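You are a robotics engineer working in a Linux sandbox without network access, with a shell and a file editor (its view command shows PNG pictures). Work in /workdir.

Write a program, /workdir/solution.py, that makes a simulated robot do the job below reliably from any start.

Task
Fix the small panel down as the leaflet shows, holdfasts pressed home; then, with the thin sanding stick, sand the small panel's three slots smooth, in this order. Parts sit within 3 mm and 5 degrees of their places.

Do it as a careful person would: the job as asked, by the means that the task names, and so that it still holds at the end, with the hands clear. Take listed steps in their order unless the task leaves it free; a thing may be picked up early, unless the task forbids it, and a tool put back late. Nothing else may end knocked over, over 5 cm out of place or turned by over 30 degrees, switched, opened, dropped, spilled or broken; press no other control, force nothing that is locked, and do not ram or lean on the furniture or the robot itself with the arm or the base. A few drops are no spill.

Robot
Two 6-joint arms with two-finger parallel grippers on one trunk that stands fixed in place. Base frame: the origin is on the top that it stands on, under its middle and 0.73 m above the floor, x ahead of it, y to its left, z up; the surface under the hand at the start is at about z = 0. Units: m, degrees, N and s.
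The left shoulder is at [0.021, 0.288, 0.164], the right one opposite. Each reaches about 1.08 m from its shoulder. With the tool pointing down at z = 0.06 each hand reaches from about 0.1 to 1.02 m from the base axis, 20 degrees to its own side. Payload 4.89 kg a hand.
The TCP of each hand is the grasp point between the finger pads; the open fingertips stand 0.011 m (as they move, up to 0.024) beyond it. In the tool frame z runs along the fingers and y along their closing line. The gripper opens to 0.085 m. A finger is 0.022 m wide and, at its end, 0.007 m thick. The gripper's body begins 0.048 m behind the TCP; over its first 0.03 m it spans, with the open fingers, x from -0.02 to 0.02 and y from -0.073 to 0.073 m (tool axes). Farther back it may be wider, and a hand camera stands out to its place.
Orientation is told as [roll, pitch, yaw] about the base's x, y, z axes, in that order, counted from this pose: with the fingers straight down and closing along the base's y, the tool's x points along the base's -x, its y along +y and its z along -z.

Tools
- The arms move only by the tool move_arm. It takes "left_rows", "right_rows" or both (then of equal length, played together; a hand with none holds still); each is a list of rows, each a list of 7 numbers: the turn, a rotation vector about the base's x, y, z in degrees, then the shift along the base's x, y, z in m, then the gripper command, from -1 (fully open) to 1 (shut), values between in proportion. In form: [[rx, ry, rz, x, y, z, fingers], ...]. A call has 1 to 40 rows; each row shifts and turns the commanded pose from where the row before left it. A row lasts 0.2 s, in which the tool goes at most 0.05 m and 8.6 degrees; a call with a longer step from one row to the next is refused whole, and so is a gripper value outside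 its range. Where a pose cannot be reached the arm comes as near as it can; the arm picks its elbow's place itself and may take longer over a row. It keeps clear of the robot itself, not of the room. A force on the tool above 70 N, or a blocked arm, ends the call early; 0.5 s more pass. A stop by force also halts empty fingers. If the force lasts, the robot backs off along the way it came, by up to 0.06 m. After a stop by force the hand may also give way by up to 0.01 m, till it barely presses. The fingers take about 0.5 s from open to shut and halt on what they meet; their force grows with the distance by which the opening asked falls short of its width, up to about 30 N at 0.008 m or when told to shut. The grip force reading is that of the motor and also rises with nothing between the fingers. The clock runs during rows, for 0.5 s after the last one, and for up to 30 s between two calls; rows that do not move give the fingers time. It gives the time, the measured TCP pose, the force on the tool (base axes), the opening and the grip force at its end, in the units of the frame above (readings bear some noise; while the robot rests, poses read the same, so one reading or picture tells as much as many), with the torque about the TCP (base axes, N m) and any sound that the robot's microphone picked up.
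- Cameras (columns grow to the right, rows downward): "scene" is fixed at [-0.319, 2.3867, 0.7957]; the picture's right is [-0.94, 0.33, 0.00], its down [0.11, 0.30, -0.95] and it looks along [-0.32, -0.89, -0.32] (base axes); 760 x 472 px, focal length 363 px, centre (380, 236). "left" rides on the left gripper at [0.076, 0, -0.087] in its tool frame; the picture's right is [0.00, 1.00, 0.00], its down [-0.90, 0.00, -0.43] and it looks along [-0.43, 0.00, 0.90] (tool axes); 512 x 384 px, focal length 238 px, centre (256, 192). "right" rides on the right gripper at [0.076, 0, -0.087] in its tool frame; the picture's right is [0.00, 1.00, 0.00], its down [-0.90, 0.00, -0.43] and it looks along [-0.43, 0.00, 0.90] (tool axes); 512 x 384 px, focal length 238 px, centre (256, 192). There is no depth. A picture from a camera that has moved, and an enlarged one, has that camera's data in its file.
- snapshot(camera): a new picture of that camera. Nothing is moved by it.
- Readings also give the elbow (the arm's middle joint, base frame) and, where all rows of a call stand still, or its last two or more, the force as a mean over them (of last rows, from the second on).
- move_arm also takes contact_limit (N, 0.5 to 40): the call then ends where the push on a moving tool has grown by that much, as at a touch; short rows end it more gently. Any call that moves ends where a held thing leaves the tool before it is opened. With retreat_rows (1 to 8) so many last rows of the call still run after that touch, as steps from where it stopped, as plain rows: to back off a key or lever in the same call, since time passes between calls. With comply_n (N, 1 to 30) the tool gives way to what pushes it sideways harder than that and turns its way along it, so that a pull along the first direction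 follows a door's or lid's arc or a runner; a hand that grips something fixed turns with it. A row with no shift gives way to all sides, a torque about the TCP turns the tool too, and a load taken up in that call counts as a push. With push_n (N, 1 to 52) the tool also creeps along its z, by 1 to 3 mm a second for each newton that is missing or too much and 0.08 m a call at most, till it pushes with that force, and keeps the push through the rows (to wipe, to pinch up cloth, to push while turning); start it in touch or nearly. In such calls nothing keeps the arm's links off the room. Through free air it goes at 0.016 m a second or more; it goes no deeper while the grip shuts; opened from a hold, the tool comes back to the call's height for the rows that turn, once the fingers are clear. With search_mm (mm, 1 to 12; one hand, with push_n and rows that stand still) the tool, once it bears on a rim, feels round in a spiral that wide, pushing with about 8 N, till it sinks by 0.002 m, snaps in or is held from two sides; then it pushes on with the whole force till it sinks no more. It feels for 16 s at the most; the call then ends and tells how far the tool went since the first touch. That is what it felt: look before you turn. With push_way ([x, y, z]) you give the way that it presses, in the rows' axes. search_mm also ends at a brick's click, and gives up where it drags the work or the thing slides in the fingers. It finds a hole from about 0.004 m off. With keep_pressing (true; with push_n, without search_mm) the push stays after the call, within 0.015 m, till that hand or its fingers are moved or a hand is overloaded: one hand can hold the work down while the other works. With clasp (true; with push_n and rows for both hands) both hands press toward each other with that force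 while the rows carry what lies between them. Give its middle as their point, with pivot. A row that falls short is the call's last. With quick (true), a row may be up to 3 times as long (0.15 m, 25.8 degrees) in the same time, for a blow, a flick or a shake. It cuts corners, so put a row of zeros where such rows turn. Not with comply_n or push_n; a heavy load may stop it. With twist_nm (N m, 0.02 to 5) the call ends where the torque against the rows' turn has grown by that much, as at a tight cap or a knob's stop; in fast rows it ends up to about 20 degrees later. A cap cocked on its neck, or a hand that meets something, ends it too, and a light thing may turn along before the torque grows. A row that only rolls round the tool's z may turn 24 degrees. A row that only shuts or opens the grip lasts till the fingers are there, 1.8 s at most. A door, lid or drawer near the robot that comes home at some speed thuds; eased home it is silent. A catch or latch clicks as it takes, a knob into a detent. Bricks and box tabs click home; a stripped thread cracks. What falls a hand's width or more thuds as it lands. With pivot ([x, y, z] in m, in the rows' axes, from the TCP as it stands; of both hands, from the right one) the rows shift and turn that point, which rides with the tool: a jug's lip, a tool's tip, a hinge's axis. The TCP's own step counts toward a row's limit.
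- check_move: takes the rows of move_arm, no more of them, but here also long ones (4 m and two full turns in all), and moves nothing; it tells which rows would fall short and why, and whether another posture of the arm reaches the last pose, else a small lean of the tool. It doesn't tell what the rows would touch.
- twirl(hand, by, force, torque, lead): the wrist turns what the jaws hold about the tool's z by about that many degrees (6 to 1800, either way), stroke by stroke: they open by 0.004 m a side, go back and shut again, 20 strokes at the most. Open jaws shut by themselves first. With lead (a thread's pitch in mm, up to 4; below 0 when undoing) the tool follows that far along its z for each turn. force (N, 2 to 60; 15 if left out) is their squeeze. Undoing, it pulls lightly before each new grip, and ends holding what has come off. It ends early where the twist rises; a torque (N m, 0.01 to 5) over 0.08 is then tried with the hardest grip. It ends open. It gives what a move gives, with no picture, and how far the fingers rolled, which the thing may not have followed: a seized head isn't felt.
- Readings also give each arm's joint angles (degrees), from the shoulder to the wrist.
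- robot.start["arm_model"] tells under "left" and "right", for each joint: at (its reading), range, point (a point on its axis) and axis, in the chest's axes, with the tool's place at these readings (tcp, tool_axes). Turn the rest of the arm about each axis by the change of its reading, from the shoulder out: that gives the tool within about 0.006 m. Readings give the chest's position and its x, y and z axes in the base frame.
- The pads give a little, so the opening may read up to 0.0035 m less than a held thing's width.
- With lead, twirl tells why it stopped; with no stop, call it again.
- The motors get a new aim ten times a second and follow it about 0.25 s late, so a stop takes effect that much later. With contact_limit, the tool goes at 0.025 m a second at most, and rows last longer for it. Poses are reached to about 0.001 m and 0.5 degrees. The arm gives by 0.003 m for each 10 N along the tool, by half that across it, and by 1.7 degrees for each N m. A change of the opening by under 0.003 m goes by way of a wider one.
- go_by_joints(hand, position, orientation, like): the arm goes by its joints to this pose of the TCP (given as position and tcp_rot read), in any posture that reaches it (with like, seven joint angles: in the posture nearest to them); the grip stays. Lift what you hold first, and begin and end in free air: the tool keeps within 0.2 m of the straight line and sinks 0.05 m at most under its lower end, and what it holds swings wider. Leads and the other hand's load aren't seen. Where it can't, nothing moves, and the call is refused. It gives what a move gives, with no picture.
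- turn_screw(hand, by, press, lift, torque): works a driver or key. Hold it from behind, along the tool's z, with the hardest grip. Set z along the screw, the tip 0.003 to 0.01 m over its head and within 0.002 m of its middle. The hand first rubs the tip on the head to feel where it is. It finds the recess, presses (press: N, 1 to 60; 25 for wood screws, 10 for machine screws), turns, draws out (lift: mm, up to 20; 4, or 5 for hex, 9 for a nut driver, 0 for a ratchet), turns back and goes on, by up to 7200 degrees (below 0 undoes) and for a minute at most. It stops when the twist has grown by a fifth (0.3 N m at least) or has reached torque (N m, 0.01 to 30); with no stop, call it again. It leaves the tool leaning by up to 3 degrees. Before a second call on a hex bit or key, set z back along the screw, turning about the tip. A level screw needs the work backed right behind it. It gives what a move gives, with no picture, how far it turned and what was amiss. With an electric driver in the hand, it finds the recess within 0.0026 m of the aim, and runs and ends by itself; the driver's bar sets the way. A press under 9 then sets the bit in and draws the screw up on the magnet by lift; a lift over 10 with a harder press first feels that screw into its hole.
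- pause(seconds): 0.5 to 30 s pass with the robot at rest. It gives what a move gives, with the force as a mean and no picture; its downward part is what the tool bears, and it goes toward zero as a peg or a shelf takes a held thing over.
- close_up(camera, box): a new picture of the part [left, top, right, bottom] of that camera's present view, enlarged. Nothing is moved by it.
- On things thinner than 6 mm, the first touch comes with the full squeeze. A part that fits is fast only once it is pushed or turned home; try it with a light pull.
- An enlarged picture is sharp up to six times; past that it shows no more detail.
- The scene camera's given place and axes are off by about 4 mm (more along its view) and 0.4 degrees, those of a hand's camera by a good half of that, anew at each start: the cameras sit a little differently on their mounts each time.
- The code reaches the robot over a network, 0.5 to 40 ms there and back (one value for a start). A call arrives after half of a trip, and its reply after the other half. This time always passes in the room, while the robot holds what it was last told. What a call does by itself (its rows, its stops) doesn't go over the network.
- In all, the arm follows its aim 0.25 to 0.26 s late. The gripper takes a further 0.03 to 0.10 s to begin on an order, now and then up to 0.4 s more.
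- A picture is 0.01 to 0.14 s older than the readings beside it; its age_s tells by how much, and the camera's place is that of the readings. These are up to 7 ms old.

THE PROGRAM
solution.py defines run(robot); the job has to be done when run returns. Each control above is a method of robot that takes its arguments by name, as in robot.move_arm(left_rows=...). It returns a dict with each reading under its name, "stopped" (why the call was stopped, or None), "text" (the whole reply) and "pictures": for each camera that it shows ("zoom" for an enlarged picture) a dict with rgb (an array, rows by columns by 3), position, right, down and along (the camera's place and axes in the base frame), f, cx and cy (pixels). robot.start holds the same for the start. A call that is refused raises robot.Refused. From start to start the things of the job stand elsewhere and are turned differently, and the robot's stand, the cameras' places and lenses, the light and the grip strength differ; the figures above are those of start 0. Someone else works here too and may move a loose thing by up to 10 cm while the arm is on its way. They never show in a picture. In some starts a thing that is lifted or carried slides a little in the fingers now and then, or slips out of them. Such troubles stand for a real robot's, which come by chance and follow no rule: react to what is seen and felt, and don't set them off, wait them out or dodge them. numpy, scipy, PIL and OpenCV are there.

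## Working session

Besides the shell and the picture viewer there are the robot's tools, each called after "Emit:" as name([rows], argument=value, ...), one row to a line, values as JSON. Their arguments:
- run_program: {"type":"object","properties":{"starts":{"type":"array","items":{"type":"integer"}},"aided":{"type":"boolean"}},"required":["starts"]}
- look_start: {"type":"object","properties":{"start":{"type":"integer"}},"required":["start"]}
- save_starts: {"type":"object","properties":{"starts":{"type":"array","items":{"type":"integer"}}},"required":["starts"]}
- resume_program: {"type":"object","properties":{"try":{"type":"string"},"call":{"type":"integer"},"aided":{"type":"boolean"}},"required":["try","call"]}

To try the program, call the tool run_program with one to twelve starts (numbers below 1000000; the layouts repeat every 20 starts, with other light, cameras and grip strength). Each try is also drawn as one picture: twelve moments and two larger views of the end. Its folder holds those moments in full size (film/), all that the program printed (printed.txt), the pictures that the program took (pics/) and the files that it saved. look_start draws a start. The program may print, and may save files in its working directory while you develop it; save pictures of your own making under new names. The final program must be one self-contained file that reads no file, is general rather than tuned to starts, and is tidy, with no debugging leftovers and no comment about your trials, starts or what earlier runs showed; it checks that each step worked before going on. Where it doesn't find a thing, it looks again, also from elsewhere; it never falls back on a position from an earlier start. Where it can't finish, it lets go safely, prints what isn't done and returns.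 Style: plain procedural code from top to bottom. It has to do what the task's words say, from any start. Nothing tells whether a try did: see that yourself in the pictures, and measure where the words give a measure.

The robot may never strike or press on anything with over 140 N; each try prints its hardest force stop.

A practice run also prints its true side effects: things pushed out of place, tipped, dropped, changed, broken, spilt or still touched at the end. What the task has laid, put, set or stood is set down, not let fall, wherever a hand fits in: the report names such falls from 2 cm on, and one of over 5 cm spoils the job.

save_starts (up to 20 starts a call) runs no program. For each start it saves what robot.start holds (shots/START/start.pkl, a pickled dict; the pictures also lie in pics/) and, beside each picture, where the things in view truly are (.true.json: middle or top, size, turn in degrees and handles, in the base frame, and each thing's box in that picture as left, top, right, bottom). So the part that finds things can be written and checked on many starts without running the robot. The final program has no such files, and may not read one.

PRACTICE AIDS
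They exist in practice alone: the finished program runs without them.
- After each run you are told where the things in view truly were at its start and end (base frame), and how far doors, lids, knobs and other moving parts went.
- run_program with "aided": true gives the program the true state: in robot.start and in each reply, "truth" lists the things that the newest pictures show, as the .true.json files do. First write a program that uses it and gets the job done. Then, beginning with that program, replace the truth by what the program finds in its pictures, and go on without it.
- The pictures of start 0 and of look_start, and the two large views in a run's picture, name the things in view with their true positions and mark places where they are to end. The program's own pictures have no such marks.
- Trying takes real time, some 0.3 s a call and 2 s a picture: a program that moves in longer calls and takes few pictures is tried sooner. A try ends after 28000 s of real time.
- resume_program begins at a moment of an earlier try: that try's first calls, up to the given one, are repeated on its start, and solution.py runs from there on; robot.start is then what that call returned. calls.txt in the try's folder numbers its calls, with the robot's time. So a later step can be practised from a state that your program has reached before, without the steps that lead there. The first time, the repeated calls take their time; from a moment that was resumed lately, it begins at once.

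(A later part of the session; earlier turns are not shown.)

View /workdir/v/a.png

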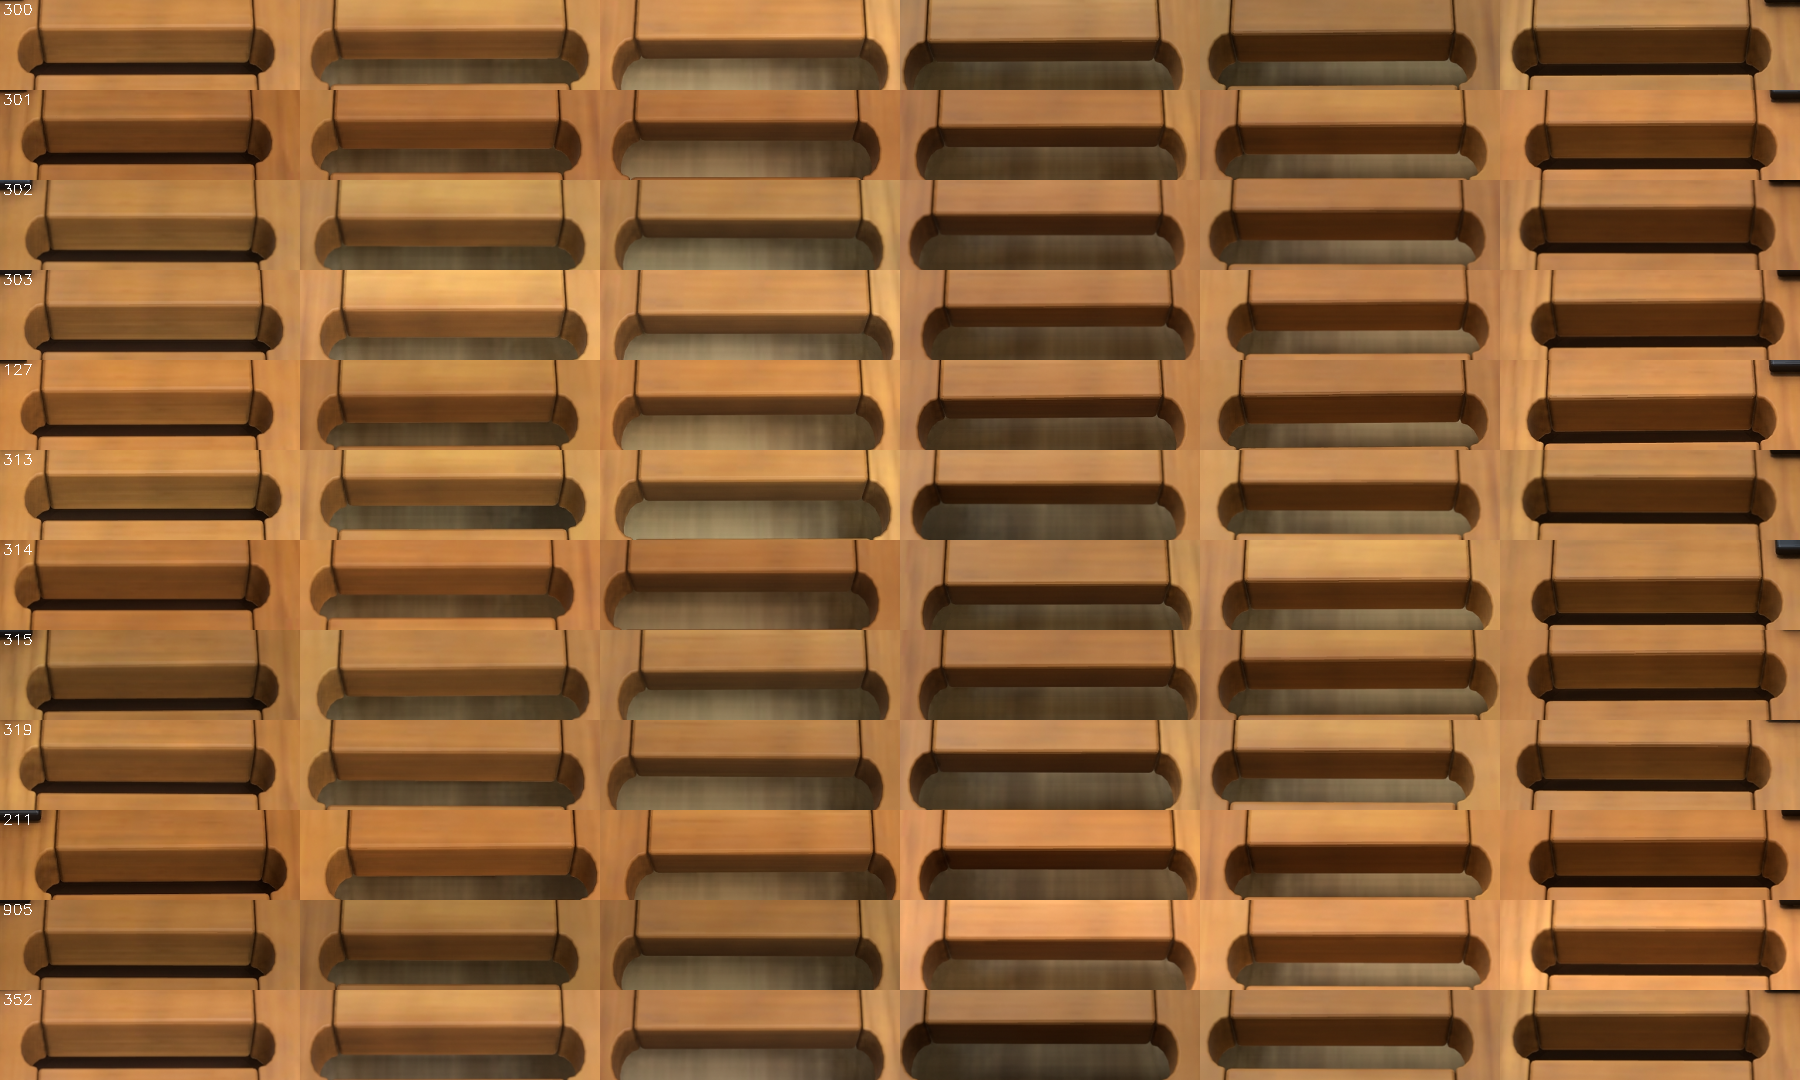

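```bash
cd /workdir && sed -n 420,800p solution.py
```

```text
        return all(room(pose) > min([margin] + [there - 0.003 + growth * apart(pose, end)[0] for end, there in ends])
                   for pose in poses)

    ends = [(end, room(end)) for end in (start, goal)]
    for margin, growth in ((0.03, 0.25), (0.015, 0.1), (0.005, 0.03)):
        for poses in routes(hand, start, goal, is_free):
            if is_free(poses) and within_reach(hand, poses):
                steps = [line(a, b, 0.009) if min(room(a), room(b)) < 0.015 else [b] for a, b in zip([start] + poses, poses)]
                stopped = play(hand, sum(steps, []), rest=2)["stopped"]
                if stopped or not np.less(apart(tool_pose(hand), goal), (0.012, 4)).all():
                    raise Trouble(f"the {hand} hand did not get through: {stopped or 'it fell short'}")
                return
    raise Trouble(f"the {hand} hand has no free way")


# ---------------------------------------------------------------- pictures

# For each kind: weights on log red, green and blue that make it stand out, and its usual contrast in them.
# Only differences within one picture are used, so exposure and colour cast drop out.
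TINTS = {"board": ((0, 2, -1), 0.45), "block": ((1, -1.6, 0.6), 0.11), "panel": ((1, 0, -1), 0.4),
         "holdfast": ((-1.5, 0, 0.5), 0.55), "stick": ((1, 0, -1), 0.25), "stand": ((0.5, 0.5, 0), 0.5),
         "paper": ((1, -1.6, 0.6), 0.22), "wood": ((0.5, 0.5, 0), 0.7), "leaflet": ((0, 0, 1), 0.25)}
# Dark round marks on a thing: x, y, z, radius.
MARKS = {"board": [(x, y, 0.0005, 0.0041) for x, y in SCREWS] + [(x, y, 0, 0.0077) for x, y in HOLES],
         "stand": [(x, y, STAND_HEIGHT, 0.0085) for x, y in STAND_HOLES]}


def tint_of(kind, colours):
    weights, contrast = TINTS[kind]
    return colours @ np.float32(weights) / contrast


def camera_frame(hand, raw):
    """A picture's camera pose. Its place is taken from the tool's reading, which is the truer one."""
    pose = shift(*apply(tool_pose(hand), CAMERA_AT))
    pose[:3, :3] = Rotation.from_matrix(np.column_stack([raw["right"], raw["down"], raw["along"]])).as_matrix()
    return pose


def camera_pose(picture):
    return picture["given"] @ S["mount"][picture["hand"]]


def project(picture, points, camera=None):
    local = apply(inverse(camera_pose(picture) if camera is None else camera), points)
    return local[..., :2] / np.maximum(local[..., 2:], 0.005) * picture["f"] + picture["centre"]


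def sample(image, pixels):
    pixels = np.asarray(pixels, np.float32)
    return cv2.remap(image, pixels[..., 0], pixels[..., 1], cv2.INTER_LINEAR, borderValue=0)


def pixel_rays(picture):
    """Rays of unit depth through every fourth pixel, in the camera's frame."""
    height, width = picture["log"].shape[:2]
    pixels = np.dstack(np.meshgrid(np.arange(1.5, width, 4), np.arange(1.5, height, 4)))
    return np.dstack([(pixels - picture["centre"]) / picture["f"], np.ones(pixels.shape[:2])])


def prepare(hand, raw):
    """A picture's log colours and camera, and a mask of the pixels that the robot does not fill."""
    picture = {"hand": hand, "given": camera_frame(hand, raw), "f": raw["f"],
               "centre": np.array([raw["cx"], raw["cy"]]) - 0.5,
               "log": np.log(cv2.GaussianBlur(raw["rgb"].astype(np.float32), (0, 0), 0.6) + 8)}
    rays = pixel_rays(picture)
    rays /= np.linalg.norm(rays, axis=2, keepdims=True)
    balls = np.vstack([robot_balls(h, 0.0) for h in HANDS] + [MAST])
    centres = apply(inverse(camera_pose(picture)), balls[:, :3])
    tangents = (centres ** 2).sum(1) - (balls[:, 3] + 0.0015) ** 2
    ahead = (tangents > 0) & (centres[:, 2] > 0.015)
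    free = ~(rays @ centres[ahead].T > np.sqrt(tangents[ahead])).any(2)
    picture["free"] = cv2.resize(free.astype(np.float32), raw["rgb"].shape[1::-1])
    return picture


def look(hand, points=None):
    """A picture from a hand's camera, enlarged to the given points if there are any."""
    if points is not None:
        lens = S["lens"][hand]
        pixels = project(lens, points, tool_pose(hand) @ lens["on tool"])
        low, high = np.clip([pixels.min(0), pixels.max(0)], 0, 2 * lens["centre"])
        size = np.array([4, 3]) * int(max(((high - low + 12) / [4, 3]).max(), 22))
        if size[0] < 1.7 * lens["centre"][0]:
            corner = np.clip((low + high - size) / 2, 0, 2 * lens["centre"] - size).astype(int)
            reply = call("close_up", camera=hand, box=[*map(int, corner), *map(int, corner + size)])
            return prepare(hand, reply["pictures"]["zoom"])
    return prepare(hand, call("snapshot", camera=hand)["pictures"][hand])


def corners(name, pose, margin=0.012):
    points = np.vstack(PARTS[kind_of(name)])
    return apply(pose, box(*zip(points.min(0) - margin, points.max(0) + margin)))


# ---------------------------------------------------------------- fitting a shape to pictures

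def outline(kind, pose, picture, spacing=6.0):
    """Points of a thing's outline in a picture (in its own frame) and the outward directions in the picture."""
    points, normals, hulls = [], [], []
    for part in PARTS[kind][:1 if kind == "board" else None]:
        pixels = project(picture, apply(pose, part))
        hull = cv2.convexHull(pixels.astype(np.float32), returnPoints=False)[:, 0]
        edges = pixels[np.roll(hull, -1)] - pixels[hull]
        lengths = np.linalg.norm(edges, axis=1)
        outward = edges[:, ::-1] * [1, -1] / np.maximum(lengths, 1e-9)[:, None]
        hulls.append((outward, (outward * pixels[hull]).sum(1)))
        ends = np.cumsum(lengths)
        places = np.linspace(0, ends[-1], int(min(ends[-1] / spacing, 250)) + 1, endpoint=False) + 0.5
        edge = np.searchsorted(ends, places) % len(hull)
        share = 1 - (ends[edge] - places)[:, None] / np.maximum(lengths[edge, None], 1e-9)
        points.append((1 - share) * part[hull[edge]] + share * part[np.roll(hull, -1)[edge]])
        normals.append(outward[edge])
    points, normals = np.vstack(points), np.vstack(normals)
    beyond = project(picture, apply(pose, points)) + 3 * normals
    bare = np.all([(beyond @ outward.T - offsets).max(1) > 1 for outward, offsets in hulls], axis=0) & (kind != "stand")
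    points, normals = [points[bare]], [normals[bare]]
    angles = np.arange(16) * np.pi / 8
    filled = kind == "stand" and not S["stick taken"]  # the stick stands in the first hole
    for x, y, z, radius in MARKS.get(kind, ())[filled:]:
        points.append(np.column_stack([x + radius * np.cos(angles), y + radius * np.sin(angles), np.full(16, z)]))
        pixels = project(picture, apply(pose, points[-1]))
        inward = (np.roll(pixels, 1, axis=0) - np.roll(pixels, -1, axis=0))[:, ::-1] * [-1, 1]
        normals.append(inward / np.linalg.norm(inward, axis=1, keepdims=True))
    return np.vstack(points), np.vstack(normals)


def first_hit(name, points, eye):
    """The share of the way from the eye to each point at which another thing is met; 1 where none is."""
    shares = np.ones(len(points))
    loads = [(S["load"][hand][0], load_pose(hand)) for hand in HANDS if S["load"][hand]]
    for other, pose in [*S["things"].items(), *loads]:
        if other != name and kind_of(other) != "holdfast":
            for faces in FACES[kind_of(other)]:
                near, far = (apply(inverse(pose), p) @ faces[:, :3].T + faces[:, 3] + 0.002 for p in (eye, points))
                cut = near / (near - far + 1e-12)
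                enters, leaves = np.where(far < near, cut, 0).max(1), np.where(far > near, cut, 1).min(1)
                shares = np.where(enters < leaves, np.minimum(shares, enters), shares)
    return shares


def hidden(name, points, eye):
    return first_hit(name, points, eye) < 0.99


def find_edges(name, pose, picture, reach):
    """Looks across the expected outline for the thing's edge. Gives the outline points that are in view,
    their directions, the edge pixels, whether each is a clear edge, and metres per pixel."""
    kind = kind_of(name)
    points, normals = outline(kind, pose, picture)
    world = apply(pose, points)
    pixels, scale = project(picture, world), apply(inverse(camera_pose(picture)), world)[:, 2] / picture["f"]
    if not len(points):
        return points, normals, pixels, np.zeros(0, bool), scale
    seen = (sample(picture["free"], pixels[:, None] + [[-4], [0], [4]] * normals[:, None]).min(1) > 0.99) & (scale > 0)
    seen &= ~hidden(name, world, camera_pose(picture)[:3, 3])
    points, normals, pixels, scale = points[seen], normals[seen], pixels[seen], scale[seen]
    if not len(points):
        return points, normals, pixels, np.zeros(0, bool), scale
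    span = np.clip(reach / scale, 2.0, 40.0)[:, None]
    steps = np.arange(-int(span.max()) - 4, int(span.max()) + 4.1, 0.5)
    across = pixels[:, None] + steps[:, None] * normals[:, None]
    colours = np.mean([sample(picture["log"], across + side * normals[:, None, ::-1] * [1, -1])
                       for side in (-1.2, 0, 1.2)], 0)
    outwards = -gaussian_filter1d(colours, 3.0, axis=1, order=1) * 8
    fall = tint_of(kind, outwards)
    if kind == "stick":  # its bare wood is paler than the panel, and stands out from the board only by its shadow
        wood = np.maximum(abs(fall), tint_of("wood", outwards))
        fall = np.where(points[:, 2:] < PAPER_LENGTH + 0.0005, tint_of("paper", outwards), wood)
    sharp = np.linalg.norm(gaussian_filter1d(np.exp(colours), 1.6, axis=1, order=1), axis=2)
    usable = (abs(steps) <= span) & (sample(picture["free"], across) > 0.99)
    merit = np.clip(fall, 0, 0.6) * sharp * usable
    peak = np.clip((merit * (1.3 - abs(steps) / span)).argmax(1), 1, len(steps) - 2)
    rows = np.arange(len(points))
    before, top, after = (sharp[rows, peak + k] for k in (-1, 0, 1))
    offset = steps[peak] + np.clip(0.25 * (after - before) / np.maximum(2 * top - before - after, 1e-6), -0.5, 0.5)
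    return points, normals, pixels + offset[:, None] * normals, (fall[rows, peak] > 0.25) & (merit[rows, peak] > 0), scale


def nudge(numbers):
    return shift(*numbers[3:6]) @ turn(*numbers[:3])


def fit(name, pose, pictures, give, reach=0.008, pivot=None, calibrate=False):
    """Moves a pose until the thing's outline lies on the edges in the pictures. give tells how freely it may
    turn about and shift along the axes of pivot. Returns the pose and the share of the outline that agrees."""
    pivot = shift(*corners(name, pose).mean(0)) if pivot is None else pivot
    start, mounts = inverse(pivot) @ pose, dict(S["mount"])
    give = np.concatenate([give] + [[0.5] * 3 + [0.004] * 3] * (2 * calibrate) + [[0.3]])  # last: blur, in pixels
    numbers = np.zeros(len(give))

    def misses(scaled):
        moved = pivot @ nudge(scaled * give) @ start
        errors = [scaled * 0.6]
        for picture, (points, normals, edges, clear, _) in zip(pictures, found):
            camera = picture["given"] @ mounts[picture["hand"]]
            if calibrate:
                camera = camera @ nudge((scaled * give)[6 + 6 * HANDS.index(picture["hand"]):])
            miss = ((project(picture, apply(moved, points[clear]), camera) - edges[clear]) * normals[clear]).sum(1)
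            miss += scaled[-1] * give[-1]
            errors.append(np.sign(miss) * np.sqrt(np.log1p((miss / softness) ** 2)) * softness)
        return np.concatenate(errors)

    for share, softness in ((1.0, 4.0), (0.6, 2.0), (0.3, 1.0), (0.15, 0.6)):
        found = [find_edges(name, pose, picture, reach * share) for picture in pictures]
        numbers = least_squares(misses, numbers, max_nfev=12).x
        pose = pivot @ nudge(numbers * give) @ start
        for k, hand in enumerate(HANDS[:2 * calibrate]):
            S["mount"][hand] = mounts[hand] @ nudge((numbers * give)[6 + 6 * k:])
    return pose, agreement(name, pose, pictures)


# How far outside its outline a thing's edge is seen, and within what.
# Shade makes dark things look wider, light ones narrower.
EDGE_TOLERANCE = {"holdfast": (0.00075, 0.00175), "stick": (-0.00075, 0.00175), "leaflet": (0, 0.005)}


def agreement(name, pose, pictures):
    """The share of a thing's outline, as far as it is in view, that lies on clear edges.
    What tells its place along its length (hook, paper, ends) counts as much as all the rest."""
    kind, good, places = kind_of(name), [], []
    offset, tolerance = EDGE_TOLERANCE.get(kind, (0, 0.001))
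    for picture in pictures:
        points, normals, edges, clear, scale = find_edges(name, pose, picture, 2 * tolerance + 0.0005)
        miss = ((edges - project(picture, apply(pose, points))) * normals).sum(1) * scale
        good.append(clear & (abs(miss - offset) < np.maximum(1.2 * scale, tolerance)))
        places.append(points)
    good, places = np.concatenate(good), np.vstack(places)
    telling = {"holdfast": places[:, 0] < -0.01, "stick": places[:, 2] < PAPER_LENGTH,
               "block": (abs(places[:, 0]) > 0.079) & (abs(places[:, 1]) < 0.027)}.get(kind)
    if telling is not None and min(telling.sum(), (~telling).sum()) > 8:
        return np.sqrt(good[telling].mean() * good[~telling].sum() / ((~telling).sum() + 4))
    return good.sum() / (len(good) + 8)


def lip_outward(pose, pictures):
    """Of a block's two upright poses, the one whose lip lies on the sharper edges, and whether they clearly show a lip."""
    rim = np.vstack([np.linspace((-0.036, 0.012, 0.05), (0.036, 0.012, 0.05), 12),
                     np.linspace((-0.036, 0.0155, 0.064), (0.036, 0.0155, 0.064), 12)]
                    + [np.linspace((x, 0.014, 0.056), (x, 0.021, 0.056), 6) for x in (-0.042, 0.042)])
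    choices, scores, total = (pose, pose @ turn(z=180)), np.zeros(2), 0.0
    for picture in pictures:
        sight = unit(camera_pose(picture)[:3, 3] - pose[:3, 3])
        pixels = np.array([project(picture, apply(choice, rim)) for choice in choices])
        slopes = cv2.dilate(np.linalg.norm(np.gradient(picture["log"][..., 0]), axis=0), np.ones((3, 3)))
        weights = (sample(picture["free"], pixels).min(0) > 0.99) * (1 - (sight @ pose[:3, 1]) ** 2) ** 12
        scores += np.minimum(sample(slopes, pixels) / 0.15, 1) @ weights
        total += weights.sum()
    return choices[scores.argmax()], np.ptp(scores) > 0.42 * total


ON_BENCH = (0.01, 0.01, 10, 0.02, 0.02, 0.00001)
ANY_WAY = (8, 8, 10, 0.02, 0.02, 0.008)


def upright(pose, within=3.0):
    return pose[2, 2] > np.cos(np.radians(within))


def freedom(kind, pose):
    """How a thing may differ from a pose: a thing that stands flat can only slide and turn."""
    if kind == "stick" and upright(pose):
        return 1, 1, 3, 0.003, 0.003, 0.0005
    return ON_BENCH if kind != "holdfast" and upright(pose, 0.5) else ANY_WAY


# ---------------------------------------------------------------- searching the bench

CELL = 0.003
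MAP_X, MAP_Y, MAP_Z = np.arange(-0.09, 0.81, CELL), np.arange(-0.99, 0.75, CELL), np.arange(0.007, 0.23, 0.006)


def on_our_bench():
    return abs(MAP_Y - S["things"]["board"][1, 3]) < 0.64


def plan_view(kind, pictures, height):
    """How the kind's tint stands out on a level plane, averaged over the pictures that see each place."""
    places = np.dstack([*np.meshgrid(MAP_X, MAP_Y, indexing="ij"), np.full((len(MAP_X), len(MAP_Y)), height)])
    total, count = np.zeros(places.shape[:2], np.float32), np.zeros(places.shape[:2], np.float32)
    for picture in pictures:
        pixels = project(picture, places)
        sight = places - camera_pose(picture)[:3, 3]
        weight = (sample(picture["free"], pixels) > 0.99) * (sight[..., 2] ** 2 / (sight ** 2).sum(2)) ** 6
        tint = tint_of(kind, picture["log"])
        tint -= np.median(tint[picture["free"] > 0.99])
        total += weight * sample(tint if kind == "stand" else np.maximum(tint, 0), pixels)
        count += weight
    return np.where(count > 0.003, total / np.maximum(count, 1e-6), np.nan).astype(np.float32)


def probes(kind):
    """Pairs of places just inside and just outside the outline of a thing that stands flat, seen from above."""
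    if kind == "leaflet":
        return [((-0.087, y), (-0.106, y)) for y in np.linspace(-0.2, 0.2, 24)]
    above = {"hand": "left", "given": shift(z=10) @ turn(x=180) @ inverse(S["mount"]["left"]),
             "f": 1e4, "centre": np.zeros(2)}
    points, normals = outline(kind, np.eye(4), above, 14 if kind == "block" else 30)
    inner = 0.005 if kind == "stand" else 0.006
    return [(point - inner * normal, point + 0.008 * normal) for point, normal in zip(points[:, :2], normals * [1, -1])]


def search_level(kind, pictures, level, height, headings, count):
    """The likeliest poses of a thing that stands flat at some level, with its outline at the given height."""
    view, margin = plan_view(kind, pictures, height), 75
    padded = np.pad(view, margin, constant_values=np.nan)
    best, best_heading = np.zeros(view.shape, np.float32), np.zeros(view.shape)
    pairs = np.array(probes(kind))
    for angle in headings:
        score = np.zeros(view.shape, np.float32)
        for pair in np.rint(pairs @ turn(z=angle)[:2, :2].T / CELL).astype(int) + margin:
            inside, outside = (padded[i:i + view.shape[0], j:j + view.shape[1]] for i, j in pair)
            score += np.fmax(np.minimum(inside - outside, 1), -0.1)
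        best_heading[score > best] = angle
        best = np.maximum(best, score)
    if kind not in ("board", "leaflet"):
        best *= on_our_bench()
    poses, gap_x, gap_y = [], 8, 25 if kind == "leaflet" else 8
    for _ in range(14):
        i, j = np.unravel_index(best.argmax(), best.shape)
        poses.append(shift(MAP_X[i], MAP_Y[j], level) @ turn(z=best_heading[i, j]))
        best[max(i - gap_x, 0):i + gap_x + 1, max(j - gap_y, 0):j + gap_y + 1] = 0
    return [pose for pose in poses if not taken(kind, pose, 0.018)][:count]


# Parts of things that look like streaks themselves: the slots and the leaflet's print.
STREAKY = {"panel": [box((-0.046, 0.046), (y - 0.014, y + 0.014), (PANEL_HEIGHT,)) for y in SLOTS],
           "leaflet": PARTS["leaflet"]}


def streak_volume(tint, pictures):
    """For a stack of level planes: how well the pictures agree that a thin streak of this tint passes through each place."""
    total, count = np.zeros((2, len(MAP_X), len(MAP_Y), len(MAP_Z)), np.float32)
    floor = np.dstack([*np.meshgrid(MAP_X, MAP_Y, indexing="ij"), np.zeros(total.shape[:2])])
    for picture in pictures:
        camera, size = camera_pose(picture), picture["free"].shape[::-1]
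        width = 21 if tint == "wood" else 15
        streaks = np.minimum(cv2.morphologyEx(tint_of(tint, picture["log"]), cv2.MORPH_TOPHAT, np.ones((width, width))), 1)
        rays = pixel_rays(picture)
        depth = first_hit("", apply(camera, rays.reshape(-1, 3)), camera[:3, 3]).reshape(rays.shape[:2])
        depth = cv2.resize(depth.astype(np.float32), size) * (picture["free"] > 0.99)
        for name, pose in S["things"].items():
            for part in STREAKY.get(kind_of(name), ()) if tint != "paper" or name != "panel" else ():
                patch = project(picture, apply(pose, part)).clip(-9999, 9999).astype(np.int32)
                cv2.fillConvexPoly(depth, cv2.convexHull(patch), 0)
        local = apply(inverse(camera), floor).astype(np.float32)
        for level, height in enumerate(MAP_Z):
            places = local + np.float32(height * camera[2, :3])
            pixels = places[..., :2] * (picture["f"] / np.maximum(places[..., 2:], 0.05)) + np.float32(picture["centre"])
            seen = sample(depth, pixels) > np.maximum(places[..., 2], 0.05)
            total[..., level] += seen * sample(streaks, pixels)
            count[..., level] += seen
    return gaussian_filter(total / (count + 1.5), (0.7, 0.7, 0.5), mode="nearest") * on_our_bench()[:, None]


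# The straight parts of the thin things: tint, and how far from the tip each begins and ends.
STREAKS = {"holdfast": [("holdfast", 0, SHANK_LENGTH)],
           "stick": [("paper", 0, PAPER_LENGTH), ("wood", PAPER_LENGTH, STICK_LENGTH)]}


def search_space(kind, pictures, tint, begins, ends):
    """The likeliest poses of a holdfast or the stick that may lie or lean in any way. First a straight part
    is sought as a streak, then which end is which and where the hook points."""
    length = ends - begins
    volume = streak_volume(tint, pictures)
    corner, cell = np.array([MAP_X[0], MAP_Y[0], MAP_Z[0]]), np.array([CELL, CELL, MAP_Z[1] - MAP_Z[0]])

    def strength(points):
        values = map_coordinates(volume, np.moveaxis((points - corner) / cell, -1, 0), order=1, mode="nearest")
        return values * (points[..., 2] < MAP_Z[-1]) - (points[..., 2] < 0)

    peaks = np.argwhere((volume == maximum_filter(volume, 5)) & (volume > 0.1))
    peaks = peaks[np.argsort(-volume[tuple(peaks.T)])] * cell + corner
    for name, pose in S["things"].items():
        peaks = peaks[depth_outside(kind_of(name), apply(inverse(pose), peaks)) > 0.002]
    rises, bearings = np.linspace(0, 1, 900), np.arange(900) * GOLDEN_ANGLE
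    ways = np.column_stack([np.sqrt(1 - rises ** 2) * np.cos(bearings), np.sqrt(1 - rises ** 2) * np.sin(bearings), rises])
    steps, streaks = np.linspace(-length, length, 41), []
    for peak in peaks[:250]:
        scores = uniform_filter1d(strength(peak + steps[:, None, None] * ways), 21, axis=0)[10:31]
        step, way = np.unravel_index(scores.argmax(), scores.shape)
```

```bash
cd /workdir && sed -n 800,1200p solution.py
```

```text
        step, way = np.unravel_index(scores.argmax(), scores.shape)
        streaks.append((scores.max(), peak + steps[step + 10] * ways[way], ways[way]))
    poses, tried = [], []
    for _, middle, way in sorted(streaks, key=lambda streak: -streak[0]):
        if len(poses) < 32 and all(np.linalg.norm(middle - there) > 0.02 or abs(way @ along) < 0.96
                                   for there, along in tried):
            tried.append((middle, way))
            for along in (way, -way):
                pose = (shift(*middle - along * (begins + ends) / 2) @ turn(z=np.degrees(np.arctan2(along[1], along[0])))
                        @ turn(y=np.degrees(np.arccos(along[2]))))
                rolls = [pose @ turn(z=angle) for angle in (range(0, 360, 10) if kind == "holdfast" else [90])]
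                pose = max(rolls, key=lambda rolled: strength(apply(rolled, HOOK)).sum())
                if (lying_flat(kind, pose) or supported(kind, pose, 0.025)) and not taken(kind, pose, 0.015):
                    poses.append(pose)
    return poses


# For each kind: how many there may be, the least agreement, and the ways in which it stands flat, the usual
# one first: height of its origin, height of its outline and headings.
SOUGHT = {"board": (1, 0.5, [(BOARD_HEIGHT, BOARD_HEIGHT, range(-30, 31, 3))]),
          "leaflet": (2, 0.45, [(0, 0, range(-30, 31, 3))]),
          "stand": (1, 0.5, [(0, STAND_HEIGHT, range(0, 360, 4))]),
          "panel": (1, 0.6, [(z, z + PANEL_HEIGHT, range(0, 180, 3)) for z in (0, 0.03, 0.075)]),
          "block": (2, 0.5, [(z, z + BLOCK_HEIGHT, range(0, 180, 5)) for z in (0, 0.025, 0.04)]),
          "holdfast": (2, 0.68, []), "stick": (1, 0.55, [])}
LOOSE_KINDS = ("stand", "panel", "block", "holdfast", "stick")


def stick_home(stand):
    return stand @ shift(*STAND_HOLES[0], 0.008) @ turn(z=90)


# How the thin things lie on the bare bench: height of their axis, and their turn about it.
LYING = {"holdfast": [(SHANK_RADIUS, 83), (SHANK_RADIUS, -83)], "stick": [(0.0075, 90), (0.009, 0)]}


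def lying_flat(kind, pose):
    """The poses in which a thin thing may lie on the bare bench, as far as they are close to this one."""
    along = (shift(*apply(pose, (0, 0, BALANCE[kind]))[:2]) @ turn(z=heading(pose @ turn(y=-90)))
             @ turn(y=90) @ shift(z=-BALANCE[kind]))
    flats = [shift(z=height) @ along @ turn(z=angle) for height, angle in LYING[kind]]
    return [flat for flat in flats if abs(apply(pose, [(0, 0, 0), (0, 0, 0.12)])[:, 2] - flat[2, 3]).max() < 0.02]


def refit(name, guess, pictures):
    """Fits a thing to pictures. It is taken to lie flat unless a tilt agrees clearly better."""
    kind = kind_of(name)
    if kind == "leaflet":
        guess = fit(name, guess, pictures, ON_BENCH, 0.05)[0]
    pose, share = fit(name, guess, pictures, freedom(kind, guess),
                      pivot=guess if kind == "stick" and upright(guess) else None)
    if kind in LYING:
        flats = [fit(name, flat, pictures, ON_BENCH) for flat in lying_flat(kind, guess) or lying_flat(kind, pose)]
        for flat, flat_share in sorted(flats, key=lambda result: -result[1]):
            if flat_share > share - 0.12 and not taken(kind, flat, 0.003, name):
                return flat, flat_share
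    if kind in ("block", "panel") and 0.15 < share < 0.75:
        tilted, tilted_share = fit(name, fit(name, pose, pictures, ANY_WAY, 0.016)[0], pictures, ANY_WAY)
        pose, share = (tilted, tilted_share) if tilted_share > share + 0.1 else (pose, share)
    if kind == "panel" and 0.3 < share < 0.72:  # much of its outline also agrees when it is taken to lie one slot further
        others = [fit(name, pose @ shift(y=step), pictures, freedom(kind, pose)) for step in (SLOTS[0], SLOTS[2])]
        pose, share = max([(pose, share)] + others, key=lambda result: result[1])
    return pose, share


def fit_block(name, guess, pictures):
    """Fits a block of which it is not known which way up it is. It stands upright if its lip shows on top."""
    pose, has_lip = lip_outward(fit(name, guess, pictures, ON_BENCH)[0], pictures)
    pose, share = fit(name, pose, pictures, ON_BENCH)
    if share < 0.15 or has_lip and share > 0.75:
        return pose, share
    results = [(share + 0.2 * has_lip, pose, share)]
    pose = fit(name, fit(name, pose, pictures, ANY_WAY, 0.016)[0], pictures, ANY_WAY)[0]
    for rolls in ((0, 90, 165, 270), (60, 120, 180, 240, 300)):
        middle = (shift(*apply(pose, (0, 0, BLOCK_HEIGHT / 2))) @ turn(z=heading(pose))
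                  @ turn(y=-np.degrees(np.arcsin(pose[2, 0]))))
        for flip, roll in itertools.product((0, 180), rolls):
            rolled = middle @ turn(z=flip) @ turn(x=roll) @ shift(z=-BLOCK_HEIGHT / 2)
            pose, share = fit(name, rolled, pictures, ANY_WAY, 0.012)
            pose, has_lip = (pose, None) if top_face(pose) else lip_outward(pose, pictures)
            if apply(pose, SKIN["block"])[:, 2].min() > -0.004:
                results.append((share + {None: 0.03, True: 0.1, False: -0.1}[has_lip], pose, share))
        _, pose, share = max(results, key=lambda result: result[0])
        if not 0.55 < share < 0.92:
            break
    level = shift(*pose[:2, 3], BOARD_HEIGHT * (pose[2, 3] > 0.012)) @ turn(z=heading(pose))
    flat, flat_share = fit(name, level, pictures, ON_BENCH)
    return (flat, flat_share) if upright(pose, 6) and flat_share > share - 0.1 else (pose, share - 0.1)


def supported(kind, pose, slack):
    """Whether a thing lies or stands on the bench or leans on a known thing, rather than hanging in the air.
    A holdfast may also be propped up on its tip and its pad."""
    points = apply(pose, SKIN[kind])
    low, high = points[:, 2].min(), points[:, 2].max()
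    propped = kind == "holdfast" and apply(pose, [(0, 0, 0), PARTS[kind][-1].min(0) * [1, 0, 1]])[:, 2].max() < slack + 0.005
    standing = low < slack and upright(pose, 5)
    return low > -slack and (high < 0.02 + slack or propped or standing or room_around(balls_at(points), ()) < slack)


def taken(kind, pose, depth, ignore=None):
    """Whether a thing of this pose would stand so deep inside a known one.
    Pins, holdfasts and the stick may stand in holes."""
    drilled = {"block": "board", "holdfast": "board", "stick": "stand"}.get(kind) if upright(pose, 10) else None
    return any(depth_outside(kind_of(name), apply(inverse(there) @ pose, SKIN[kind])).min() < -depth
               for name, there in S["things"].items() if name not in (drilled, ignore))


def guesses(kind, pictures):
    """Batches of poses in which a thing may be, the likeliest first."""
    if kind == "stick" and "stand" in S["things"]:
        yield [stick_home(S["things"]["stand"])]
    for way in SOUGHT[kind][2]:
        yield search_level(kind, pictures, *way, 8 if kind == "leaflet" else 4)
    for streak in STREAKS.get(kind, ()):
        poses = search_space(kind, pictures, *streak)
        yield from (poses[first:first + 16] for first in range(0, len(poses), 16))
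    if kind == "holdfast":
        yield [seat @ turn(z=angle) for seat in free_seats(kind) for angle in range(0, 360, 20)]
    if kind == "stick":
        yield [work_frame() @ shift(x, y, -BLOCK_HEIGHT) for x in np.linspace(-0.036, 0.036, 9) for y in SLOTS]


def find(kind, pictures, doubt=0.0):
    """Seeks the things of a kind that aren't known yet; doubt raises the agreement asked for.
    Tells whether all are known then."""
    wanted, least, _ = SOUGHT[kind]
    missing = [name for name in [kind, kind + " 2"][:wanted] if name not in S["things"]]
    for batch in guesses(kind, pictures) if missing else ():
        results = [(fit_block if kind == "block" else refit)(missing[0], pose, pictures) for pose in batch]
        if kind == "stand" and not S["stick taken"]:
            results = [(pose, np.sqrt(share * refit("stick", stick_home(pose), pictures)[1])) for pose, share in results]
        for pose, share in sorted(results, key=lambda result: -result[1]):
            # A clear match may overlap more: shapes such as the slots' round ends are only roughly known.
            slack = 0.015 if share > least + 0.15 and kind in ("stick", "panel") else 0.004
            if (missing and share > least + doubt and not taken(kind, pose, slack)
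                    and (kind not in LYING or supported(kind, pose, 0.01))):
                S["things"][missing.pop(0)] = pose
        if not missing:
            break
    return not missing


# ---------------------------------------------------------------- where things belong

def named(kind):
    return [name for name in S["things"] if kind_of(name) == kind]


def work_frame():
    """The pose of the panel when it lies on the blocks."""
    return S["things"]["board"] @ shift(WORK_X, 0, BLOCK_HEIGHT)


def seats(kind):
    """The poses in which a part belongs on the board."""
    if kind == "block":
        return [work_frame() @ turn(z=angle) @ shift(0, PINS[1][1], -BLOCK_HEIGHT) for angle in (0, 180)]
    if kind == "panel":
        return [work_frame() @ turn(z=angle) for angle in (0, 180)]
    return [S["things"]["board"] @ shift(x, y, BLOCK_HEIGHT + PANEL_HEIGHT - PAD_HEIGHT) for x, y in HOLES]


def parts_to_be():
    """All parts as they will sit on the board."""
    return {f"{kind} to be {k}": seat for kind in ("block", "panel", "holdfast") for k, seat in enumerate(seats(kind))}


def as_if(things, function, *arguments):
    """What a function would give if these were the things on the bench."""
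    known, S["things"] = S["things"], things
    try:
        return function(*arguments)
    finally:
        S["things"] = known


def in_place(name):
    kind = kind_of(name)
    if kind not in ("block", "panel", "holdfast"):
        return False
    middle = shift(*SKIN[kind].mean(0))
    return any(np.less(apart(S["things"][name] @ middle, seat @ middle), (0.003, 5)).all() for seat in seats(kind))


def loose(kind):
    return [name for name in named(kind) if not in_place(name)]


def free_seats(kind):
    filled = [S["things"][name] for name in named(kind) if in_place(name)]
    return [seat for seat in seats(kind) if all(apart(seat, pose)[0] > 0.02 for pose in filled)]


def over_board(name):
    """Whether any of a thing is on or over the board."""
    points = apply(inverse(S["things"]["board"]) @ S["things"][name], SKIN[kind_of(name)])
    return ((abs(points[:, :2]) < PARTS["board"][0].max(0)[:2] - 0.003).all(1) & (points[:, 2] > -0.005)).any()


# ---------------------------------------------------------------- looking about

def gaze(target, distance, yaw=0.0, slant=0.0):
    """The tool pose whose camera looks at a point from a distance, clear of the fingers."""
    return (shift(*target) @ turn(z=yaw) @ turn(y=slant) @ shift(z=distance)
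            @ turn(y=11) @ DOWN @ shift(*-CAMERA_AT))


def parking(hand):
    return gaze((0.34, 0.48 * SIDE[hand], 0), 0.5)


def park(hand):
    S["opening"][hand] = S["opening"][hand] if S["load"][hand] else OPEN
    if apart(tool_pose(hand), parking(hand))[0] > 0.02:
        travel(hand, parking(hand))


def view_from(hand, pose, points=None):
    park(OTHER[hand])
    travel(hand, pose)
    return look(hand, points)


# Places from above which the bench is searched: a first round, and a last for what no other has found.
FIRST_ROUND = [("left", 0.36, 0.42, 0), ("left", 0.24, 0.12, 0), ("left", 0.5, 0.08, 0), ("right", 0.45, -0.45, 0),
               ("right", 0.27, -0.33, 0), ("right", 0.19, -0.1, 0), ("right", 0.5, -0.17, 0)]
LAST_ROUND = [("right", 0.58, -0.33, 40), ("right", 0.36, -0.2, -40), ("right", 0.3, -0.55, -60), ("left", 0.17, 0.0, 0),
              ("left", 0.38, 0.2, 40), ("left", 0.55, 0.32, -40), ("left", 0.27, 0.5, 60)]


def rounds():
    """Batches of pictures: the bench from above, the board from its sides, then the bench from other places.
    With each comes the doubt that is due while there are more pictures to be had."""
    yield [view_from(hand, gaze((x, y, 0), 0.5, yaw)) for hand, x, y, yaw in FIRST_ROUND], 0.08
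    if "board" in S["things"]:
        yield [view_from(hand, gaze(work_frame()[:3, 3], 0.43, yaw, -22))
               for hand in ("right", "left") for yaw in (-60, 60)], 0.05
    yield [view_from(hand, gaze((x, y, 0), 0.5, yaw)) for hand, x, y, yaw in LAST_ROUND], 0.0


def calibrate(pictures):
    """Measures the board and how both cameras sit on their mounts, from several sides."""
    board = S["things"]["board"]
    close = [view_from(hand, gaze(board[:3, 3], 0.38, yaw, slant), corners("board", board))
             for hand in ("right", "left") for yaw, slant in ((-70, -22), (0, 12), (70, -22))]
    for _ in range(2):
        board, share = fit("board", board, pictures + close, ON_BENCH, calibrate=True)
    if share < SOUGHT["board"][1]:
        raise Trouble("the board could not be measured")
    S["things"]["board"], S["calibrated"] = board, True


def confirm(pictures):
    """Measures the loose things anew, and forgets those that the pictures no longer show. Blocks on their pins are
    left as they are while the panel may be covering them, and so is a covered stand in which the stick is seen."""
    covered = "panel" not in S["things"] or over_board("panel")
    for name, known in list(S["things"].items()):
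        kind = kind_of(name)
        if kind == "leaflet":
            pose, share = refit(name, known, pictures)
            S["things"][name] = pose if share > agreement(name, known, pictures) else known
        elif kind in LOOSE_KINDS and name not in S["fast"] and not (kind == "block" and covered and in_place(name)):
            pose, share = refit(name, known, pictures)
            lost = (share < SOUGHT[kind][1] or name in S["doubted"]
                    or kind == "block" and (share < 0.75 or not upright(known)))
            if lost and kind == "stand" and stick_at_home() and agreement("stick", S["things"]["stick"], pictures) > 0.6:
                continue
            if lost:
                del S["things"][name]
                S["laid down"].discard(name)
                S["doubted"].discard(name)
            elif not in_place(name) or apart(pose, known)[0] > 0.004:
                S["things"][name] = pose


def survey():
    """Finds everything on the bench."""
    pictures = []
    for batch, doubt in rounds():
        pictures += batch
        if not find("board", pictures):
            continue
        find("leaflet", pictures)
        if not S["calibrated"]:
            calibrate(pictures)
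            find("leaflet", pictures)
        confirm(pictures)
        if all([find(kind, pictures, doubt) for kind in LOOSE_KINDS]):
            return
    missing = [kind for kind in ("board",) + LOOSE_KINDS if len(named(kind)) < SOUGHT[kind][0]]
    covers = [name for kind in ("holdfast", "block", "panel") for name in loose(kind) if name not in S["laid down"]]
    if missing == ["holdfast"] and covers:  # it may lie under another part, most likely a tilted one
        move_aside([name for name in covers if kind_of(name) != "holdfast" and not upright(S["things"][name])] or covers)
    raise Trouble("not found: " + ", ".join(missing))


def begin(robot):
    start = robot.start
    S.update({"robot": robot, "now": start, "shoulder": {}, "lens": {}, "mount": {}, "opening": {}, "load": {},
              "things": {}, "calibrated": False, "failed poses": [], "laid down": set(), "doubted": set(), "fast": set(),
              "stick taken": False, "rough": list(itertools.product(SLOTS, (-1, 1))), "inspected": False, "inspections": 0})
    for hand in HANDS:
        raw = start["pictures"][hand]
        S["shoulder"][hand] = np.add(start["arm_model"][hand]["point"][0], start["chest position"])
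        S["lens"][hand] = {"f": raw["f"], "centre": np.array([raw["cx"], raw["cy"]]),
                           "on tool": inverse(tool_pose(hand)) @ camera_frame(hand, raw)}
        S["opening"][hand], S["load"][hand], S["mount"][hand] = OPEN, None, np.eye(4)
    for hand in HANDS:
        play(hand, line(tool_pose(hand), raised(tool_pose(hand), 0.36)))


def side_views(hand):
    return [(distance, 90 * SIDE[hand] + yaw, slant) for yaw in (0, -15, 15, -35, 35, -60, 60)
            for slant in (55, 45, 35) for distance in (0.3, 0.38)]


def watch(hand, name, points, views):
    """Takes a hand to the first of the views (distance, yaw, slant) from which it sees these points of a thing freely.
    If it can, it leaves the other arm some room to move about."""
    for leeway, view in itertools.product((0.03, 0), views):
        pose, other = gaze(np.mean(points, axis=0), *view), robot_balls(OTHER[hand]) + [0, 0, 0, leeway]
        if not hidden(name, points, apply(pose, CAMERA_AT)).any() and clearance(hand, pose, OPEN, other=other) > 0.03:
            return travel(hand, pose)
    raise Trouble(f"the {hand} hand finds no place to look from")


# ---------------------------------------------------------------- choosing a grip

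HOVER = 0.09
LIFT = {"block": 0.026, "panel": 0.026, "holdfast": 0.035, "stick": 0.055}
WIDTH = {"block": 0.056, "panel": 0.044, "holdfast": 0.013, "stick": 0.015}
# Holdfasts and the stick are used hanging from the fingers, held by the head.
HEAD_GRASP = {"holdfast": shift(-0.004, 0, 0.12) @ DOWN, "stick": shift(z=0.158) @ DOWN}
HEAD_OPENING = 0.036
# By a block's top face: its width for the fingers, and the tilt at which it is set down so as to tip nearer to upright.
BLOCK_WIDTH = {0: 0.056, 90: 0.05, 180: 0.056, 270: 0.064}
TURNING_UP = {0: 0, 90: -35, 180: 125, 270: 35}


def can_pass(kind, grasp):
    """Whether a hand with this grasp leaves the other room to take the thing by its head."""
    hands = [gripper_balls(0.03), gripper_balls(HEAD_OPENING)]
    for balls, pose in zip(hands, (grasp, HEAD_GRASP[kind])):
        balls[:, :3] = apply(pose, balls[:, :3])
    return min(gap(a[a[:, 3] > 0.01], b) for a, b in (hands, hands[::-1])) > 0.006 and gap(*hands) > 0.002


def fits_round(kind, grasp, opening):
    """Whether the open gripper gets to a grasp without touching the thing itself."""
    balls = gripper_balls(opening)
    return all((depth_outside(kind, apply(grasp @ shift(z=z), balls[:, :3])) - balls[:, 3]).min() > 0.002
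               for z in (0.004, -0.006, -0.016, -0.03))


def side_grasps(kind, pose, hand, corner):
    """Ways to hold a thin thing across its length, with the fingertips just past its axis.
    As a last resort the fingertips, less open than it is wide, only press on it from above."""
    across = unit(np.cross(pose[2, :3], [0, 0, 1]))
    level = np.eye(4)
    level[:3, :3] = np.column_stack([[0, 0, 1], across, np.cross([0, 0, 1], across)])
    offsets = (0, -0.006, 0.005, -0.014, -0.03, -0.045, -0.06)
    offsets += (0.015,) if kind == "holdfast" else (-0.09, 0.03, 0.055, 0.08)
    for off, spare, lean in itertools.product(offsets, (0.021, 0.011, -0.004), (0, 10, -10, 25, -25, 50, -50)):
        tip = shift(z=BALANCE[kind] + off) @ level @ turn(x=lean) @ shift(z=corner + (0.009 if spare < 0 else -0.003))
        awkward = min(abs(off) * 200, 5.5) + (spare < 0.02) + 11 * (spare < 0) + np.sqrt(abs(lean)) * 0.8
        if spare > 0 or abs(lean) < 30:
            yield tip @ hand @ shift(z=-fingertip(WIDTH[kind])), WIDTH[kind] + spare, awkward


def grasps(name):
    """Ways to hold a thing: tool pose in its frame, opening beforehand, and how awkward each is."""
    kind, pose = kind_of(name), S["things"][name]
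    for flip, tilt in itertools.product((0, 180), (0, 15, -15, 30, -30, 45, -45, 58, -58)):
        hand = turn(z=flip) @ turn(y=tilt) @ DOWN
        corner = 0.011 * np.sin(np.radians(abs(tilt)))
        if kind == "block":
            face = top_face(pose)
            top = (shift(z=BLOCK_WIDTH[face] / 2) @ turn(x=face) @ shift(z=0.025) if face % 180
                   else shift(z=0.025) @ turn(x=face) @ shift(z=0.022))
            for x, spare in itertools.product((0, 0.02, -0.02) + (0.04, -0.04) * (face != 270), (0.018, 0.008)):
                yield top @ shift(x) @ hand, BLOCK_WIDTH[face] + spare, abs(tilt) / 30 + abs(x) * 30 + (spare < 0.01)
        if kind == "panel" and abs(tilt) <= 30:
            for y in (-0.033, 0.033):
                yield shift(0, y, 0.003 + corner) @ hand @ shift(z=-fingertip(WIDTH[kind])), 0.054, abs(tilt) / 15
        if kind in HEAD_GRASP and upright(pose, 60) and abs(tilt) <= 15 and (kind == "stick" or flip == 0):
            yield HEAD_GRASP[kind] @ inverse(DOWN) @ hand, HEAD_OPENING, abs(tilt) / 5
        if kind in HEAD_GRASP and not upright(pose, 10):
            for grasp, opening, awkward in side_grasps(kind, pose, hand, corner):
                yield grasp, opening, awkward + abs(tilt) / 15


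def from_the_side(kind, grasp):
    return kind in HEAD_GRASP and abs(grasp[2, 2]) < 0.9


def off_balance(kind, grasp):
    """Whether a grasp is only good for sliding a holdfast, since it would swing down if lifted."""
    return kind == "holdfast" and from_the_side(kind, grasp) and apply(grasp, (0, 0, 0.024))[2] < BALANCE[kind] - 0.024
```

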